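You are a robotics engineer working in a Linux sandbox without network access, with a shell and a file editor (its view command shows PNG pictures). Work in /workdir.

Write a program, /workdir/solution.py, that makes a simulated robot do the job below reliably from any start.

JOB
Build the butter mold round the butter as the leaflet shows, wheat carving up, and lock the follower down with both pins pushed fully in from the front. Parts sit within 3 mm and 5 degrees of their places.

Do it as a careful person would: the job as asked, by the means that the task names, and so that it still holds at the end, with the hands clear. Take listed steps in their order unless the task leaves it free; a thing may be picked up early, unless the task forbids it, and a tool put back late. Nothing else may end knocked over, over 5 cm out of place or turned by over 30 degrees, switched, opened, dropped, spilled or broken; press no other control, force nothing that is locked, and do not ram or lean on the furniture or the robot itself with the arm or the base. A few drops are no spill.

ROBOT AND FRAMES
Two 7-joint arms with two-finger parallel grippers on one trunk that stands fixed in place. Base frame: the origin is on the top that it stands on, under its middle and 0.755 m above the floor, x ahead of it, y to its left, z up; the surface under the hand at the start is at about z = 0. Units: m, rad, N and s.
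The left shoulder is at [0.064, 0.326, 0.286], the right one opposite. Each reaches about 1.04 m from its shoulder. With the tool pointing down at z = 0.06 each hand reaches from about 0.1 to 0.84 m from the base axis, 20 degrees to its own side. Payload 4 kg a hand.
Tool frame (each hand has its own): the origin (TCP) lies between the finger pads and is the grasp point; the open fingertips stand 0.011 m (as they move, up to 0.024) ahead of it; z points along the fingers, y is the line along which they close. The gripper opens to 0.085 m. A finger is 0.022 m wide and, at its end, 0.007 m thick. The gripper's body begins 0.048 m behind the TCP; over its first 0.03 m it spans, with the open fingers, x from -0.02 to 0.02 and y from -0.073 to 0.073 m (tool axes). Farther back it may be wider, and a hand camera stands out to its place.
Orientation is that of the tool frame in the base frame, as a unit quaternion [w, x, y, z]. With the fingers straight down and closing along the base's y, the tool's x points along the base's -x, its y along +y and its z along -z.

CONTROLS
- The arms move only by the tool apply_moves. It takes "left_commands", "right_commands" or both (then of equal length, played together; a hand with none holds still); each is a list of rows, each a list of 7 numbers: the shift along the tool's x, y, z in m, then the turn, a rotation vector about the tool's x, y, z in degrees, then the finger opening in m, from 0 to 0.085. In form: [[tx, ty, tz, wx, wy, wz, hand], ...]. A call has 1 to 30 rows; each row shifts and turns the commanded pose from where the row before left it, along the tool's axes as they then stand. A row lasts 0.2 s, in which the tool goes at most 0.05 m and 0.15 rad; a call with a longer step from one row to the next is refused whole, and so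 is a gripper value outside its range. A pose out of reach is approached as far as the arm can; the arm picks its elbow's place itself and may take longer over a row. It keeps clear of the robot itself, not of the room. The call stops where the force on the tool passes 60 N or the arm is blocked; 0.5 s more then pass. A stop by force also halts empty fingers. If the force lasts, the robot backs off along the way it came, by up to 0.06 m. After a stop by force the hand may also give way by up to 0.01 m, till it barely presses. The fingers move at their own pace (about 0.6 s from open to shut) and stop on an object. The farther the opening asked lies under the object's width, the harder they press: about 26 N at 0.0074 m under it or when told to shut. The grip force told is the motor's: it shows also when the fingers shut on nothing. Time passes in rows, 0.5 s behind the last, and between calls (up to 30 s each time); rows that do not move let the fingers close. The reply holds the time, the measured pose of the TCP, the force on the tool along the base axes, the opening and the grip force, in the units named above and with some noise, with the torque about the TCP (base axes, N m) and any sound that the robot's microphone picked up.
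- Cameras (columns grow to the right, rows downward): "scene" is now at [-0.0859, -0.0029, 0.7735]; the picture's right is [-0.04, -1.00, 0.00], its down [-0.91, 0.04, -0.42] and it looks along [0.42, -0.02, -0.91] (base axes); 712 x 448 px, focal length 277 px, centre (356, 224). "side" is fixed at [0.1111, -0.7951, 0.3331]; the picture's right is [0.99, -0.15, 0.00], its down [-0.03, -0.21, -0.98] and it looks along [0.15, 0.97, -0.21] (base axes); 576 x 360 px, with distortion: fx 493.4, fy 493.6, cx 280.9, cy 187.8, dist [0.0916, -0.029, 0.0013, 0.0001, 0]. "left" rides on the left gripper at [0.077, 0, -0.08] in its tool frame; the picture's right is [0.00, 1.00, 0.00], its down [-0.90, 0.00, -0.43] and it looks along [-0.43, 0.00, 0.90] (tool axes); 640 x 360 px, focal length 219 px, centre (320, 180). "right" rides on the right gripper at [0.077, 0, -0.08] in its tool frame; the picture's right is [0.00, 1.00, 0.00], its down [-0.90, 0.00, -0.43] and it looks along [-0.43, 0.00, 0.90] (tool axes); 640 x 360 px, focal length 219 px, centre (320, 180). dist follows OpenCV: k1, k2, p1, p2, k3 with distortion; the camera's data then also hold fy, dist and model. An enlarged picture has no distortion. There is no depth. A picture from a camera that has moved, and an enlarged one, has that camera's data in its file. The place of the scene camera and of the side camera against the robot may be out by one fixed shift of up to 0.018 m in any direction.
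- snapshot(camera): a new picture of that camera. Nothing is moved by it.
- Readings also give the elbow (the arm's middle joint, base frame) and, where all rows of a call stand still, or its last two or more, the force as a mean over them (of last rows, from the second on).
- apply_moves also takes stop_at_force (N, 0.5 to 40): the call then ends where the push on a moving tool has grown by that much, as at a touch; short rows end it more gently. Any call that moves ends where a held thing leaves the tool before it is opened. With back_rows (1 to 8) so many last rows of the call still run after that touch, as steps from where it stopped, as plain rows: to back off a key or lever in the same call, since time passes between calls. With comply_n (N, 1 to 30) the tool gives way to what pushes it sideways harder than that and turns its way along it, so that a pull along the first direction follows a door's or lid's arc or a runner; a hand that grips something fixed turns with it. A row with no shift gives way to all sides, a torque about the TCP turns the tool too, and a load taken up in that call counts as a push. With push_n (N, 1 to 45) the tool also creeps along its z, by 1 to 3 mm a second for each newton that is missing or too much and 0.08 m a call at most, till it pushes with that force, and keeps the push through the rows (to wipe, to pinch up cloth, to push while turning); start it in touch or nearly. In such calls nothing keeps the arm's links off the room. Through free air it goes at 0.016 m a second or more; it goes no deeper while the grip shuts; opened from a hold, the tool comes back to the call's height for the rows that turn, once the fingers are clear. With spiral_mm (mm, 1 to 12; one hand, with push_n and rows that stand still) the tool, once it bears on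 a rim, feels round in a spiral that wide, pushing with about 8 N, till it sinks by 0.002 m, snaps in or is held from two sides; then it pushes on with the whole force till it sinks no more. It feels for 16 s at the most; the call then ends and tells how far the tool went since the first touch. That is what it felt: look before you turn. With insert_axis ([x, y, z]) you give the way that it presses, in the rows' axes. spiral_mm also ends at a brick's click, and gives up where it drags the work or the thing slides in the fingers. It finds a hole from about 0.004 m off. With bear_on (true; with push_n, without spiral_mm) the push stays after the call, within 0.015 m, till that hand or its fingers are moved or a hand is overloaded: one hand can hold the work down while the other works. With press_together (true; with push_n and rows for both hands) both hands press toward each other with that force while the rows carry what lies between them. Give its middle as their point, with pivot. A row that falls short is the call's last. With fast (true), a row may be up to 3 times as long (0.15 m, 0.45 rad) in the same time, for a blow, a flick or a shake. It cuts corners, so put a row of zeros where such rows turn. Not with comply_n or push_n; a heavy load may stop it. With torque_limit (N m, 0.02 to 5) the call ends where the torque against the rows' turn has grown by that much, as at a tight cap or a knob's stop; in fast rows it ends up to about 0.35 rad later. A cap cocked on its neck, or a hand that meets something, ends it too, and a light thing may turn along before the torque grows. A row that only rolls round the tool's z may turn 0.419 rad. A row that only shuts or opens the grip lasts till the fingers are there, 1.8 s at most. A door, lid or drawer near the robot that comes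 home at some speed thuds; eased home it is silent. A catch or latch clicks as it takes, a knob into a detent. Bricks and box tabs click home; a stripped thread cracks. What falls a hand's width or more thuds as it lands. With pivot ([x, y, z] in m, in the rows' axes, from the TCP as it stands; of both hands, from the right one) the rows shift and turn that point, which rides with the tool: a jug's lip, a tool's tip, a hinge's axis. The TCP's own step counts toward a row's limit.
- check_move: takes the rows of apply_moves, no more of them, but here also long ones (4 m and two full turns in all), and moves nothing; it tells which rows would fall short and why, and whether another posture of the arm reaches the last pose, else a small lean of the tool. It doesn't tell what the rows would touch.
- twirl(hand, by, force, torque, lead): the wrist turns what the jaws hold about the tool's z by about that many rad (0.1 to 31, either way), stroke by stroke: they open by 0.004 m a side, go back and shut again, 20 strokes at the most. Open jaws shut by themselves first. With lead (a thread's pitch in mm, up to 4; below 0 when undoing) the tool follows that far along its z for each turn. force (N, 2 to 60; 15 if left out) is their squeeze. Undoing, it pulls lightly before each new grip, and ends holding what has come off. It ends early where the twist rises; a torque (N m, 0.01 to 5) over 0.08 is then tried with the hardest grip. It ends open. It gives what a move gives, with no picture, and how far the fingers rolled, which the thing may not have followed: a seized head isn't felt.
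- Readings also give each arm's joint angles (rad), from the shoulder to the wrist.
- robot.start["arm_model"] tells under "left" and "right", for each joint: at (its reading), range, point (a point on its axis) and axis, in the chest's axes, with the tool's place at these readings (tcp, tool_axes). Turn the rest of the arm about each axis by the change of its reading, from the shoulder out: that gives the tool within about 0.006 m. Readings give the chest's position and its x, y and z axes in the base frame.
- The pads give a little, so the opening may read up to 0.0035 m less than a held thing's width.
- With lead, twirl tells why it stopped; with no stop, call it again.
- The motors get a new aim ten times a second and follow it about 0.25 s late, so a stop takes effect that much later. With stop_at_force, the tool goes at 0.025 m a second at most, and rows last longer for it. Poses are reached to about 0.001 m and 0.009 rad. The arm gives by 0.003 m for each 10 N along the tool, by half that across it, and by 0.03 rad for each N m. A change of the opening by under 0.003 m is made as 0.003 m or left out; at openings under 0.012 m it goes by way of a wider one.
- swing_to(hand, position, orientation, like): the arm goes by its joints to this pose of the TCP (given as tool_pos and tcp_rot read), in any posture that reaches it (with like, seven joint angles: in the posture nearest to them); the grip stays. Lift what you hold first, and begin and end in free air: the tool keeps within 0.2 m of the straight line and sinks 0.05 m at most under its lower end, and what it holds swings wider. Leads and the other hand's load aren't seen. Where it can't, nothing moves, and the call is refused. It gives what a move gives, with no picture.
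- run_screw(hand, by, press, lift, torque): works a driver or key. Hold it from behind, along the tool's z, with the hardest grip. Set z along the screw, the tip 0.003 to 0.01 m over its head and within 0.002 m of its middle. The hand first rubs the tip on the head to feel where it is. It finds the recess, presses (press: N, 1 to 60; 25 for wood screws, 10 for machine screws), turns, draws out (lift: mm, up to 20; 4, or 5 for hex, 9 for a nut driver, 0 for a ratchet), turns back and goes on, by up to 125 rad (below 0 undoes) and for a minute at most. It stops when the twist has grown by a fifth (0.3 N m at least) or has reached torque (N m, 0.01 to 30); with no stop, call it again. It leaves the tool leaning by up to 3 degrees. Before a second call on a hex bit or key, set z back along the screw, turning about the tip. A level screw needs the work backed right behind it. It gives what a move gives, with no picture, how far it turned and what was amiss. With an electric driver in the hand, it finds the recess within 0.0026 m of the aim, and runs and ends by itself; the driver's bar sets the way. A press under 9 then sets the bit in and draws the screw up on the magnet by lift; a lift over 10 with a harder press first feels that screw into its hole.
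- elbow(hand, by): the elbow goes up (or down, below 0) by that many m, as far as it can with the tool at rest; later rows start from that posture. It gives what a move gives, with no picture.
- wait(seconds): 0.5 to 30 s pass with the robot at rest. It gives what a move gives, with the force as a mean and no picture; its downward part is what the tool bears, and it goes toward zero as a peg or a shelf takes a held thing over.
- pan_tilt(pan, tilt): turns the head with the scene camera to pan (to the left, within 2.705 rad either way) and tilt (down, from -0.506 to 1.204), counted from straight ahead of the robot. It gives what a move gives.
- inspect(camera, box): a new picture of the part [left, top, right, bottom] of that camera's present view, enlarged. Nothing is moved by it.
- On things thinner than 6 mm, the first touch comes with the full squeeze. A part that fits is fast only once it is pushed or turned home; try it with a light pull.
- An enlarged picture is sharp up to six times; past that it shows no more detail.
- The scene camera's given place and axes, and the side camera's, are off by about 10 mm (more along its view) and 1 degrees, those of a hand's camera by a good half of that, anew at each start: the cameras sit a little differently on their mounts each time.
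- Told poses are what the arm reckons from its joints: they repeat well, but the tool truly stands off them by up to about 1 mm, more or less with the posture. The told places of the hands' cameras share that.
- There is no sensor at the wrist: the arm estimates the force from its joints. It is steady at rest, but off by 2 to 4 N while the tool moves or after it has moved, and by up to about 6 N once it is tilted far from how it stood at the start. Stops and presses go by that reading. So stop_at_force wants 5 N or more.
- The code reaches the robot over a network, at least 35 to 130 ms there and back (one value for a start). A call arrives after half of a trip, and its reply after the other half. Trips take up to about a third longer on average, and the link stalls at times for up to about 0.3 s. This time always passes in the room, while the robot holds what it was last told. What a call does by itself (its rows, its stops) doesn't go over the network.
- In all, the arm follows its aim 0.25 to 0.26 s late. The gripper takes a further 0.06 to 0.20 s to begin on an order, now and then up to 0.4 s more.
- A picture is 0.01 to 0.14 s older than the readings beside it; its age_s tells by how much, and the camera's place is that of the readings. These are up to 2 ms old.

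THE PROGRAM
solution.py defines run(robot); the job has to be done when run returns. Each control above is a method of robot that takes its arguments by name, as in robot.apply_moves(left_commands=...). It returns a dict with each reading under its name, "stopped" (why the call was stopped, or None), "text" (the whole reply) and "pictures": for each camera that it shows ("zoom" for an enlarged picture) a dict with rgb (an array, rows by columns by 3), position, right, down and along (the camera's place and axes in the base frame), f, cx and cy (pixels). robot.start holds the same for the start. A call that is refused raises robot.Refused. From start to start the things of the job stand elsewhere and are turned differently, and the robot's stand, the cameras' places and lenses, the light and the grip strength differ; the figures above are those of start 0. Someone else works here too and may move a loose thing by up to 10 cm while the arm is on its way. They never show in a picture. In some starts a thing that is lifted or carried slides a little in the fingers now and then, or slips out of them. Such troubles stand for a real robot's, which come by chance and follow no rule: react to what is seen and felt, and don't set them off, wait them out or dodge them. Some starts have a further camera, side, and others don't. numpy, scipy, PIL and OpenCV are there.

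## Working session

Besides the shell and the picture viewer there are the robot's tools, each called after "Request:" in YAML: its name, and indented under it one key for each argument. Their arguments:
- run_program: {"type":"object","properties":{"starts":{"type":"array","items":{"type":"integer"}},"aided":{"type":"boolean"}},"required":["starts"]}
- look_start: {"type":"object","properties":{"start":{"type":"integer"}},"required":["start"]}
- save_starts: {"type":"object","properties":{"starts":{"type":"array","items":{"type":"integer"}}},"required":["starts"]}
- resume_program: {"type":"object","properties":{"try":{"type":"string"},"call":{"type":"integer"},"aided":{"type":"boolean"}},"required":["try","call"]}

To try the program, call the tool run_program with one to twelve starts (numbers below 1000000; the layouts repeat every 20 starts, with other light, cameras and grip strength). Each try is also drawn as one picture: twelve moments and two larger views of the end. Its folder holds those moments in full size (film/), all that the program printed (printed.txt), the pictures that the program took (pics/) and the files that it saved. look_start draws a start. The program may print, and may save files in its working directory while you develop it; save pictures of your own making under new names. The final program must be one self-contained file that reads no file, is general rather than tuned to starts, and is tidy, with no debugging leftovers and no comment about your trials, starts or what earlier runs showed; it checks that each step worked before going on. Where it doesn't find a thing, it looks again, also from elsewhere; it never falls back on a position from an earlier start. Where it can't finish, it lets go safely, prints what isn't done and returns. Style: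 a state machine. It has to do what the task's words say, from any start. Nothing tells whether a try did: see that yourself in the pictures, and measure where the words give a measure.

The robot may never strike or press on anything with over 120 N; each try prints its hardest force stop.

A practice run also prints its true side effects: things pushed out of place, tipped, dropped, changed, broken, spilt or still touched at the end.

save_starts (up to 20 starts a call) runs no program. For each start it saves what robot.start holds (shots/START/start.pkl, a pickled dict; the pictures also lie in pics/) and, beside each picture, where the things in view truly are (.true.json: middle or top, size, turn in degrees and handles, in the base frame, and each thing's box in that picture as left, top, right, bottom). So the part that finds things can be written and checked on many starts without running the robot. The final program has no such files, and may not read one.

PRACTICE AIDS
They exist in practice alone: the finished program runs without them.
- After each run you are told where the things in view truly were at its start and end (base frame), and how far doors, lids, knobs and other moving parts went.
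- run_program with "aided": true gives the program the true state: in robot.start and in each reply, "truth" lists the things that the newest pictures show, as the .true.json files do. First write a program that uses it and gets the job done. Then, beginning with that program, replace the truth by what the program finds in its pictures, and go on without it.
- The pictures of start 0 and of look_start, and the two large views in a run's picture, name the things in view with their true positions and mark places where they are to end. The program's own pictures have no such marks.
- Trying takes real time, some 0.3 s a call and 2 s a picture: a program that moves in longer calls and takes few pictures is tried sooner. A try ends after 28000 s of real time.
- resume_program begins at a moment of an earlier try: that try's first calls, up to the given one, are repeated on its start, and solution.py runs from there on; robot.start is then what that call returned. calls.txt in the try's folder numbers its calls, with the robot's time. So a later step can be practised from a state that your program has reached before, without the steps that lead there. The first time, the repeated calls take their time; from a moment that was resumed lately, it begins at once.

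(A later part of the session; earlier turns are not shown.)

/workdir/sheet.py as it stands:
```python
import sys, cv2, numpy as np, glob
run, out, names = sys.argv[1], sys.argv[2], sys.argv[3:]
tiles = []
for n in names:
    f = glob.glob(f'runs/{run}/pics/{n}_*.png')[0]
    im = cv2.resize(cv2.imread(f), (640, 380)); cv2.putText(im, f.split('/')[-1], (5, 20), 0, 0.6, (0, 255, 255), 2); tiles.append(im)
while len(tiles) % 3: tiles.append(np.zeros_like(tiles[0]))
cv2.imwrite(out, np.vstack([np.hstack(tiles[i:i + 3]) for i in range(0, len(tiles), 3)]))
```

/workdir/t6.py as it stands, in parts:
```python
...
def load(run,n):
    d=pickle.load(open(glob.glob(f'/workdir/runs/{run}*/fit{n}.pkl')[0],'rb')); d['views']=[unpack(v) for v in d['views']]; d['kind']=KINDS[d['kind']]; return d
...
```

```bash
cd /workdir && python3 sheet.py 069_start1010 v/a.png 290 301 308 331 && python3 sheet.py 069_start1016 v/b.png 376 386 393 412 && python3 sheet.py 069_start1019 v/c.png 156 169 176 196 && python3 sheet.py 069_start1033 v/d.png 420 425 445 464 && python3 -c "
import cv2,numpy as np
rows=[]
for k in 'abcd':
    im=cv2.imread(f'v/{k}.png'); t=[im[:380,:640],im[:380,640:1280],im[:380,1280:],im[380:,:640]]
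    rows.append(np.hstack([cv2.resize(x,(450,267)) for x in t]))
cv2.imwrite('v/det.png',np.vstack(rows))"; sed -n 420,447p runs/069_start1033/calls.txt | cut -c1-160; sed -n 1700,1946p solution.py
```

```text
420 786.3 s apply_moves
421 788.2 s check_move
422 788.2 s check_move
423 788.3 s check_move
424 788.3 s check_move
425 788.4 s check_move
426 788.4 s check_move
427 788.5 s check_move
428 792.2 s apply_moves
429 792.2 s inspect
430 793.6 s apply_moves
431 797.2 s apply_moves
432 797.2 s inspect
433 799.5 s apply_moves
434 799.5 s snapshot
435 800.7 s apply_moves
436 801.9 s apply_moves
437 805.6 s apply_moves
438 805.7 s check_move
439 808.6 s apply_moves
440 808.7 s snapshot
441 808.8 s check_move
442 810.9 s apply_moves
443 811.0 s snapshot
444 814.2 s apply_moves
445 814.3 s snapshot
446 814.4 s inspect
447 814.4 s inspect
        """Look at the part in the giver's hand, and grip it. Tells whether the other hand has it."""
        arm, part, views = self.grasp.arm, self.part, [giver.camera.look()]
        for back in (0.09, self.standoff()):
            if not arm.travel(self.taking(back), opening=self.grasp.grip.opening):
                return False
            views.append(arm.camera.look(around(part.corners, 0.02)))
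            guesses = [part.pose, *(part.pose @ turn(axis, degrees) for axis in 'xyz' for degrees in (6, -6))]
            sure, part.pose = best_fit(part.kind, guesses, views, LOOSE, 6 * MM)
            if sure < SURE:
                return False
        if not arm.move(self.taking(self.standoff()), self.taking(), step=0.005, guard=7):
            return False
        arm.grip(0.0)
        if not self.holds():
            arm.grip(self.grasp.grip.opening)
        return self.holds()

    # ------------------------------------------------------------ states: putting it in

    def carry(self):
        arm = self.grasp.arm
        arm.move(shift(z=0.015) @ arm.aim, step=0.008)
        for _ in range(2):
            way = self.carrying(arm.aim)
            if not self.holds() or arm.travel(*way) or apart(arm.pose, way[-1])[0] < 0.02:
                break
            arm.rise(way[0][2, 3])
        if not self.holds():
            return self.dropped
        if apart(arm.pose, way[-1])[0] > 0.03:
            return self.put_back
        if self.handing():
            return self.hand_over
        self.watch(self.rig.other(arm))
        return self.insert

    def dropped(self):
        print(f'{self.step.name} slipped out of the fingers; looking for it')
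        arm, self.holding = self.grasp.arm, None
        self.part.pose = arm.pose @ inv(self.grasp.hold)
        arm.move(shift(z=0.03) @ arm.aim, opening=self.grasp.grip.opening)
        return self.check if np.linalg.norm((self.part.pose - self.slab)[:2, 3]) < 0.07 else self.survey

    def measure_hold(self):
        """See how the part sits in the fingers, where it may have slid. Tells whether it was seen."""
        arm, kind, needed = self.grasp.arm, self.step.kind, SURE
        if kind is BUTTER:      # its soft outline fits wrong poses fairly well, too
            kind, needed = replace(kind, shape=butter_shape(arm.width / MM)), 0.65
        self.part.pose = arm.pose @ inv(self.grasp.hold)
        sure, pose = held_fit(kind, self.part.pose, arm.pose, self.all_views(arm), self.solids())
        if sure > needed:
            self.part.pose, self.grasp.hold = pose, inv(pose) @ arm.pose
        return sure > needed

    def pass_over_mold(self):
        """Measure the mold from above, for a hand whose camera shows little of it from before the holes."""
        arm, here, over = self.grasp.arm, self.grasp.arm.aim, shift(0.028, 0, 0.085) @ self.lining_up()[1]
        corner = at_height(here, over[2, 3])
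        if arm.reaches(corner, over):
            arm.travel(corner, over, step=0.025)
            self.measure_mold(arm.camera.look())
            arm.travel(corner, here, step=0.015)

    def insert(self):
        arm, kind = self.grasp.arm, self.step.kind
        for attempt in range(5):
            if kind is PIN and self.holds() and not self.measure_mold(arm.camera.look()):
                self.pass_over_mold()
            if not self.holds():
                return self.dropped
            if not self.measure_hold():
                arm.travel(shift(z=0.01) @ arm.aim)
                continue
            start, end = self.lining_up()
            if self.hand_room(end) < -4 * MM or apart(arm.aim, start)[1] > 35:
                break
            if attempt == 0 or apart(arm.aim, start)[0] > 4 * MM:
                arm.travel(at_height(start, max(start[2, 3], arm.aim[2, 3])), start, step=0.015)
                if not (self.holds() and self.measure_hold()):
                    continue
                start, end = self.lining_up()
            if (self.slide_in if kind in (FOLLOWER, PIN) else self.lower)(start, end) or not self.holds():
                return self.let_go
            arm.travel(start, step=0.01)
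        return self.put_back

    def lower(self, start, end):
        """Lower the part gently; a wall that meets a rim feels round for its groove. Tells whether it got there."""
        arm, kind = self.grasp.arm, self.step.kind
        seat = shift(z=-kind.press) @ end
        arm.move(shift(z=-0.003) @ start, seat, step=0.002, guard=7)
        for radius in (1.5, 2.0, 2.5) if kind in (SHORT, LONG) else ():
            if apart(arm.pose, end)[0] < 2 * MM or not self.holds():
                break
            bearing = at_height(end, arm.pose[2, 3] - 2 * MM)
            around_it = [shift(*point) @ bearing for point in circle(np.zeros(3), UP, radius * MM, 10)]
            arm.move(bearing, *around_it, *around_it[1:], bearing, guard=16)
            arm.move(seat, step=0.002, guard=7)
        return apart(arm.pose, end)[0] < 2.5 * MM

    def slide_in(self, start, end):
        """Slide in a part, looking on the way: at a rim it would tip, or tip the walls, with hardly any force."""
        arm, hold, intact, way = self.grasp.arm, self.grasp.hold, self.intact, unit(end[:3, 3] - start[:3, 3])
        arm.move(shift(*0.003 * way) @ start, shift(*0.018 * way) @ start, step=0.002, guard=7)
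        if self.rig.readings['stopped'] or not self.measure_hold():
            return False
        if apart(hold, self.grasp.hold)[1] > 4 or self.intact < 0.8 * intact:
            return False
        arm.move(shift(z=-self.step.kind.press) @ end, step=0.003, guard=7)
        return apart(arm.pose, end)[0] < 2.5 * MM

    def straighten_pin(self):
        """Line up a pin that hangs in the front wall, and slide it on. Lifting it would lift the mold."""
        arm, out, self.holding = self.grasp.arm, self.pin_out(), None
        self.watch(self.rig.other(arm))
        if self.measure_hold():
            drawn_back = self.slab @ shift(-out - 4 * MM) @ self.step.place @ self.grasp.hold
            arm.move(drawn_back, self.lining_up()[1], step=0.002, guard=7)
        return self.let_go

    def put_back(self):
        """Return the part to where it was taken, to take it anew."""
        arm = self.grasp.arm
        self.failed_grasps.append(self.grasp.name)
        arm.travel(*self.way(arm.aim, shift(z=0.04) @ self.holding, 0.09))
        arm.move(self.holding, step=0.005, guard=7)
        arm.grip(self.grasp.grip.opening)
        self.part.pose, self.holding = arm.pose @ inv(self.grasp.hold), None
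        return self.survey

    def let_go(self):
        arm, kind = self.grasp.arm, self.step.kind
        self.part.pose = arm.pose @ inv(self.grasp.hold)
        arm.grip(self.grasp.grip.opening)
        self.holding = None
        if kind is PIN:
            arm.move(self.slab @ shift(-0.022) @ inv(self.slab) @ arm.aim, step=0.01)
        arm.move(shift(z=0.02) @ arm.aim, step=0.008)
        return self.check

    def check(self):
        """See whether the part that was let go sits in its place; where it doesn't show, look from other sides."""
        arm, kind = self.grasp.arm, self.step.kind
        for _ in self.overlook(arm):
            views = self.all_views(arm)
            goal = nearest_twin(kind, self.slab @ self.step.place, self.part.pose)
            others = [self.part.pose, shift(z=4 * MM) @ goal, shift(z=8 * MM) @ goal]
            sure, pose = seated_fit(kind, goal, others, views, spread(3, 3, 3, 3, 3, 3), self.solids())
            if sure > SURE:
                break
        else:
            return self.survey
        self.part.pose = flipped(kind, pose) if other_way_up(kind, pose, views, self.solids()) else pose
        return self.judge() or self.survey

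    def judge(self):
        """The next state, if the part at hand sits in its place or is a pin that only needs a push."""
        pose, out = self.part.pose, self.pin_out()
        if out is not None and out > 1.2 * MM:
            return self.push_pin if out < PIN_BORNE else None
        distance, angle = apart(nearest_twin(self.step.kind, self.slab @ self.step.place, pose), pose)
        if distance < 2.5 * MM and angle < 4:
            self.placed[self.step] = inv(self.slab) @ pose
            self.mold = mold_of(self.placed)
            return self.next_step
        return None

    def push_pin(self):
        """Push the pin home with the side of the shut fingers."""
        self.count_try()
        home, out, worker = self.slab @ self.step.place, self.pin_out(), self.grasp.arm
        for arm, yaw in itertools.product((worker, self.rig.other(worker)), (180, 0)):
            if arm is not self.grasp.arm:
                self.park(worker, arm)
                self.grasp.arm = arm
            fingers = shift(-0.054 - 0.011, 0, fingertip(0.0) - 0.007) @ turn('z', yaw) @ DOWN
            behind, end = home @ shift(-out - 0.010) @ fingers, home @ shift(2.5 * MM) @ fingers
            over = at_height(behind, 0.17)
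            there = self.way(arm.aim, over) if arm is not worker else [at_height(arm.aim, 0.17), over]
            if arm.reaches(*there, behind, end):
                arm.travel(*there, opening=0.0)
                if arm.travel(behind, step=0.02):
                    arm.move(end, step=0.0015, guard=6)
                arm.move(behind, over, step=0.02)
                arm.grip(0.03)
                self.watch(self.rig.other(arm))
                return self.check
        raise GiveUp(f'{self.step.name} is out of reach for pushing')

    # ------------------------------------------------------------ states: ending

    def finish(self):
        self.park(*self.rig.arms)
        if self.back_to_displaced():
            return self.check
        print('The mold is built and both pins are in.')
        return None

    def back_to_displaced(self):
        """With the hands clear, look at the walls, follower and pins; go back to the step of one that has moved."""
        view = self.rig.scene.look(around(Part(SLAB, self.slab).corners, 0.05))
        self.align(view)
        built = {step: Part(step.kind, self.slab @ pose) for step, pose in self.placed.items()}
        for step, part in built.items():
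            if step.kind in (BLOCK, BUTTER) or self.rechecked.count(step) > 1:
                continue
            solids = [Part(SLAB, self.slab).solid, *(other.solid for other in built.values() if other is not part)]
            sure, pose = seated_fit(step.kind, part.pose, [], [view], spread(2, 2, 1, 1, 1, 1), solids)
            if sure < SURE or apart(pose, part.pose)[0] > 2.5 * MM:
                del self.placed[step]
                self.step, self.part, self.tries, self.mold = step, part, 0, mold_of(self.placed)
                self.rechecked.append(step)
                return True
        return False

    def give_up(self, reason):
        try:
            if self.holding is not None:
                self.put_back()
            self.park(*self.rig.arms)
        except self.rig.robot.Refused:
            print('The arms could not be moved aside.')
        print(f'Stopped: {reason}. Not done:', ', '.join(step.name for step in STEPS if step not in self.placed))


def on_board(pose):
    """Whether a pose, in the slab's axes, lies well within the board's edges."""
    return (np.abs(pose[:3, 3] - BOARD_CORNERS.mean(0)) < np.ptp(BOARD_CORNERS, axis=0) / 2 - 0.025)[:2].all()


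def rolled_level(pose):
    """The pose of a round thing, rolled about its x so that its y lies level."""
    return pose @ turn('x', np.degrees(np.arctan2(-pose[2, 1], pose[2, 2])))


def flipped(kind, pose):
    """The pose turned upside down, end over end, with the body of the part staying in its place."""
    return pose @ shift(z=10 * MM if kind is FOLLOWER else Part(kind, np.eye(4)).extent[:, 2].sum()) @ turn('y', 180)


def nearest_twin(kind, pose, other):
    """Of the poses under which a part looks the same, the one nearest to another."""
    return pose if kind is PIN else min((pose, pose @ HALF_TURN), key=lambda twin: apart(twin, other)[1])


def run(robot):
    Job(robot).run()
```

View /workdir/v/det.png

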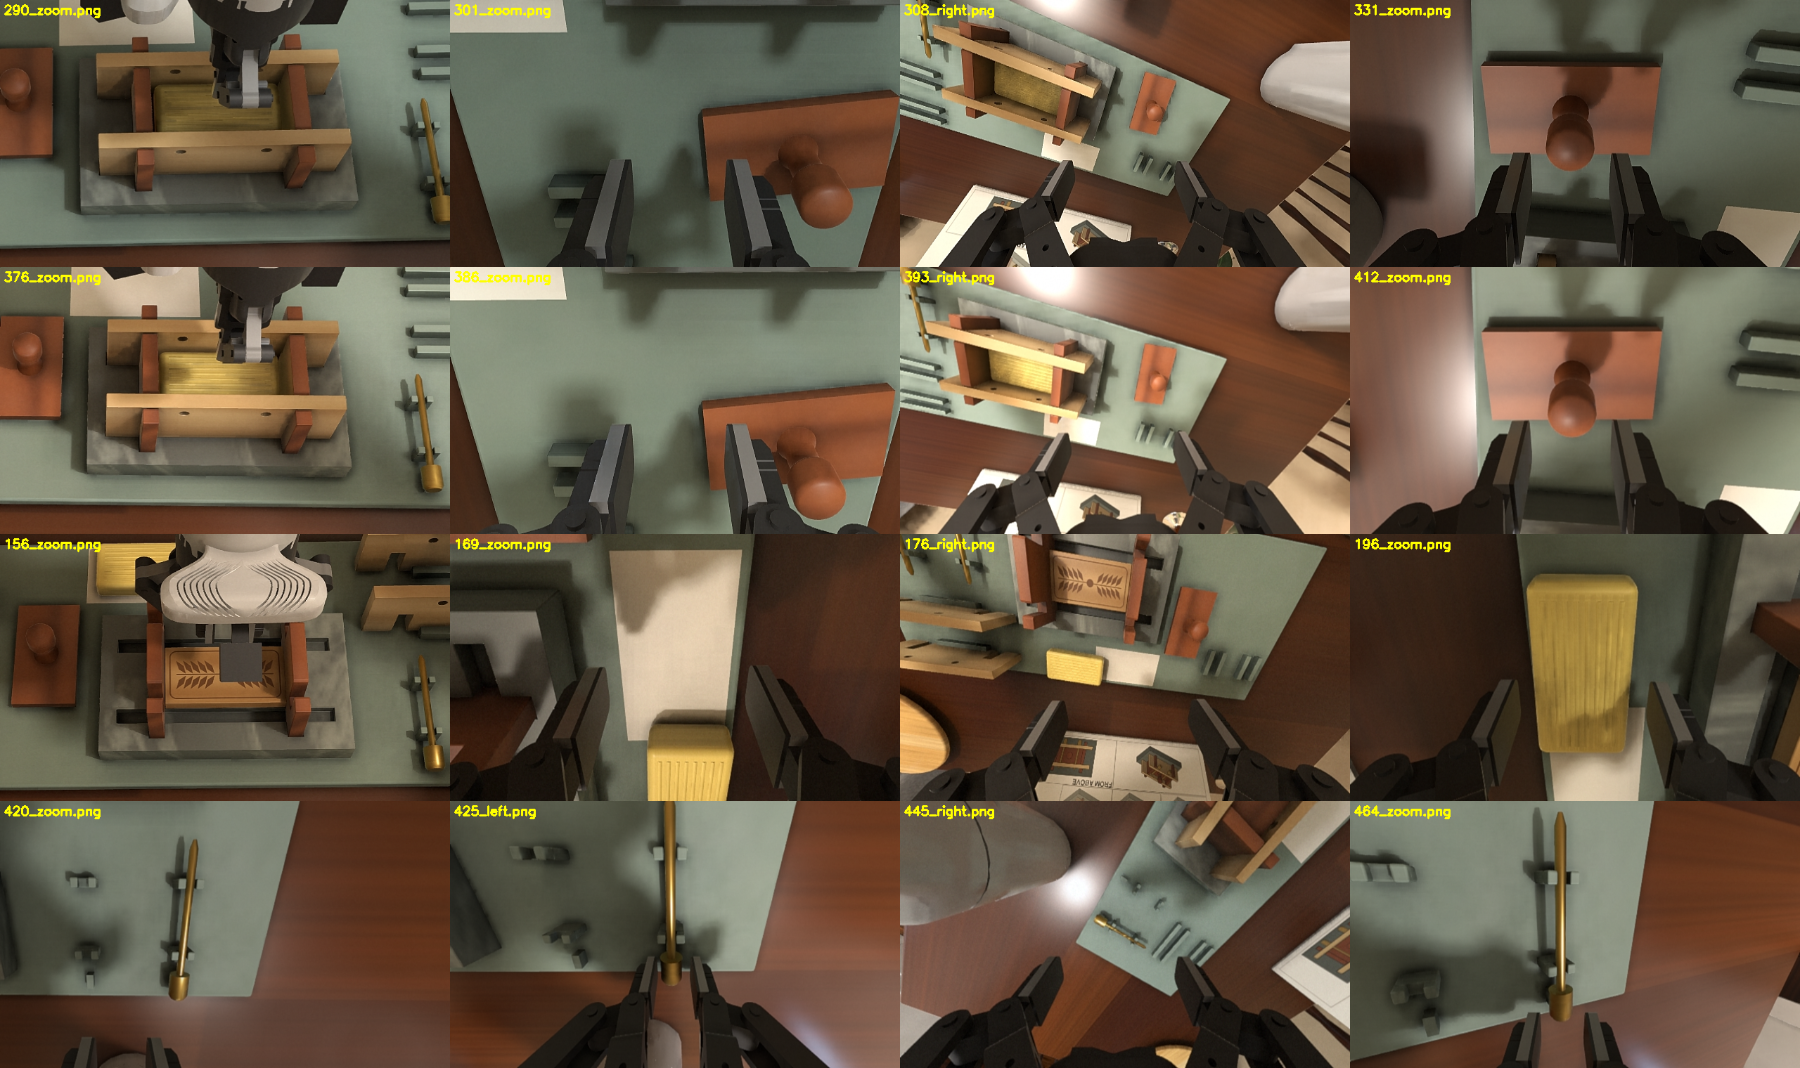

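```bash
cd /workdir && head -3 runs/069_start1033/calls.txt; sed -n 410,440p runs/069_start1033/calls.txt | awk '{printf "%s %s %s | ",$1,$2,$4}'; echo; ls runs/069_start1033/pics/*.png | xargs -n1 basename | tail -32 | tr '\n' ' '; echo; grep -n "def take" -A32 solution.py | sed -n 1,45p; for f in 420_zoom 423_zoom 425_left 445_right 461_zoom 464_zoom; do python3 -c "import json;d=json.load(open('runs/069_start1033/pics/$f.json'));print('$f',[round(x,3) for x in d['position']])"; done
```

```text
1 1.3 s pan_tilt
2 1.4 s snapshot
3 7.9 s apply_moves
410 763.6 apply_moves | 411 763.6 inspect | 412 764.5 inspect | 413 766.5 check_move | 414 772.0 apply_moves | 415 772.1 inspect | 416 773.7 apply_moves | 417 778.0 apply_moves | 418 778.1 inspect | 419 785.0 apply_moves | 420 786.3 apply_moves | 421 788.2 check_move | 422 788.2 check_move | 423 788.3 check_move | 424 788.3 check_move | 425 788.4 check_move | 426 788.4 check_move | 427 788.5 check_move | 428 792.2 apply_moves | 429 792.2 inspect | 430 793.6 apply_moves | 431 797.2 apply_moves | 432 797.2 inspect | 433 799.5 apply_moves | 434 799.5 snapshot | 435 800.7 apply_moves | 436 801.9 apply_moves | 437 805.6 apply_moves | 438 805.7 check_move | 439 808.6 apply_moves | 440 808.7 snapshot | 
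458_zoom.png 461_zoom.png 464_zoom.png 475_zoom.png 478_zoom.png 480_right.png 487_right.png 490_right.png 492_right.png 493_zoom.png 494_zoom.png 496_right.png 497_zoom.png 498_zoom.png 500_right.png 501_zoom.png 502_zoom.png 504_right.png 507_right.png 509_right.png 510_zoom.png 511_zoom.png 513_right.png 514_zoom.png 515_zoom.png 523_right.png 524_zoom.png 525_zoom.png 534_right.png 535_zoom.png 536_zoom.png 540_zoom.png 
1417:    def take_stock(self, kind, view, grounds):
1418-        """Add the parts of a kind that a picture shows and that aren't known yet."""
1419-        def missing():
1420-            wanted = sum(step.kind is kind and step not in self.placed for step in STEPS)
1421-            return wanted > sum(part.kind is kind for part in self.loose)
1422-
1423-        if missing():
1424-            for _, pose in search(kind, view, WORK_MIDDLE, WORK_EXTENT, grounds, self.solids(), count=8):
1425-                part = Part(kind, pose)
1426-                known = any(other.kind is kind and other.covers(part) for other in self.loose + self.mistaken)
1427-                afloat = part.corners[:, 2].min() > SLAB_TOP - 8 * MM and not Part(SLAB, self.slab).covers(part)
1428-                if missing() and part.in_sight(view, self.solids()) and not afloat and not known:
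1429-                    self.loose.append(part)
1430-
1431-    def room(self, points, obstacles):
1432-        """How far the points of a hand at the part keep from the obstacles; not at all if they touch the ground."""
1433-        ground = min(self.part.corners[:, 2].min(), BOARD_TOP)
1434-        return clearance(points, obstacles) if points[:, 2].min() > ground + 1 * MM else -np.inf
1435-
1436-    def hand_room(self, tool):
1437-        return self.room(apply(tool, cloud(hand_boxes(self.grasp.grip.opening), 0.008)), self.obstacles())
1438-
1439-    def grasps(self, arms, grip, beside=()):
1440-        """The ways to take the part at hand in that grip and put it in its place."""
1441-        variants, turns = choices(self.step.kind)
1442-        obstacles, hand = self.obstacles(), cloud(hand_boxes(grip.opening), 0.008)
1443-        for offset, tips, (lean, yaw, turn_cost) in itertools.product(grip.offsets, grip.tips, turns):
1444-            hold = grip.hold(offset, tips, lean, yaw)
1445-            hold_cost = turn_cost + abs(offset) * 0.01 + 1.2 * grip.tips.index(tips) + 3 * (1 - self.part.pose[2, 2])
1446-            points = apply(hold, hand)
1447-            places = self.places(points, obstacles)
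1448-            for v, (variant, variant_cost) in enumerate(variants):
1449-                source = self.part.pose @ variant
--
1655:    def take(self):
1656-        arm, part, kind = self.grasp.arm, self.part, self.step.kind
1657-        over, tool = self.taking(self.standoff()), self.taking()
1658-        if self.hand_room(tool) < -1.5 * MM:
1659-            return self.plan_grasp
1660-        if not arm.move(over, tool, step=0.005, guard=7):
1661-            arm.move(over)
1662-            return self.grasp_failed()
1663-        sure, pose = best_fit(kind, [part.pose], [arm.camera.look()], spread(4, 4, 1, 1, 1, 3), 5 * MM, self.solids())
1664-        if sure < 0.7 * SURE or apart(pose, part.pose)[0] > 4 * MM:
1665-            arm.move(over)
420_zoom [0.263, -0.32, 0.215]
423_zoom [0.263, -0.369, 0.154]
425_left [0.264, -0.369, 0.126]
445_right [0.17, -0.261, 0.28]
461_zoom [0.262, -0.239, 0.228]
464_zoom [0.266, -0.316, 0.141]
```

```bash
cd /workdir && python3 - <<'E'
import glob
L=[l.split() for l in open('runs/069_start1033/calls.txt')]
pics=sorted(f.split('/')[-1] for f in glob.glob('runs/069_start1033/pics/*.png'))
looks=[l for l in L if l[3] in('snapshot','inspect')]
print(len(pics),len(looks))
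m=dict(zip([l[0] for l in looks][::-1],pics[::-1]))
for l in L:
    if l[3]!='check_move' and 345<=int(l[0])<=400: print(l[0],l[1],l[3],m.get(l[0],''),' '.join(l[4:]))
E
sed -n 1663,1680p solution.py
```

```text
176 172
345 615.5 apply_moves  
347 619.1 apply_moves  
348 619.1 snapshot 390_left.png 
349 619.5 inspect 391_zoom.png 
350 619.6 inspect 392_zoom.png 
352 624.5 apply_moves  
353 626.1 apply_moves  
354 630.2 apply_moves  
355 632.2 apply_moves  
356 633.3 apply_moves  
358 636.7 apply_moves  
359 636.8 snapshot 402_left.png 
360 637.2 inspect 403_zoom.png 
361 637.3 inspect 404_zoom.png 
362 645.8 apply_moves  
363 646.9 apply_moves  
364 648.4 apply_moves  
365 648.5 inspect 408_zoom.png 
367 654.6 apply_moves  
368 654.7 inspect 411_zoom.png 
369 661.6 apply_moves  
370 665.8 apply_moves  
371 665.8 inspect 414_zoom.png 
372 672.7 apply_moves  
373 674.0 apply_moves  
375 680.5 apply_moves  
376 680.5 inspect 420_zoom.png 
377 687.2 apply_moves  
378 690.6 apply_moves  
379 690.7 inspect 423_zoom.png 
380 693.1 apply_moves  
381 693.2 snapshot 425_left.png 
382 694.4 apply_moves  
383 695.5 apply_moves  
384 696.8 apply_moves  
385 697.6 apply_moves  
386 698.3 apply_moves  
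387 699.1 apply_moves  
388 699.8 apply_moves  
389 705.0 apply_moves  
390 705.9 apply_moves  
391 707.3 apply_moves  
392 709.0 apply_moves  
394 710.7 apply_moves  
395 716.8 apply_moves  
396 717.9 apply_moves  
398 724.5 apply_moves  
399 725.5 apply_moves  
400 725.5 snapshot 445_right.png 
        sure, pose = best_fit(kind, [part.pose], [arm.camera.look()], spread(4, 4, 1, 1, 1, 3), 5 * MM, self.solids())
        if sure < 0.7 * SURE or apart(pose, part.pose)[0] > 4 * MM:
            arm.move(over)
            return self.not_seen()
        if kind is BUTTER:
            arm.pinch(kind.grip.width)
        else:
            arm.grip(0.0)
        if not self.holds():
            arm.grip(self.grasp.grip.opening)
            arm.move(over)
            return self.grasp_failed()
        if kind.stand is not None and self.tries == 1:
            self.stands.append((part.pose, kind.stand))
        self.loose.remove(part)
        self.holding, self.mistaken = tool, []
        return self.carry if self.pin_out() is None else self.straighten_pin
```

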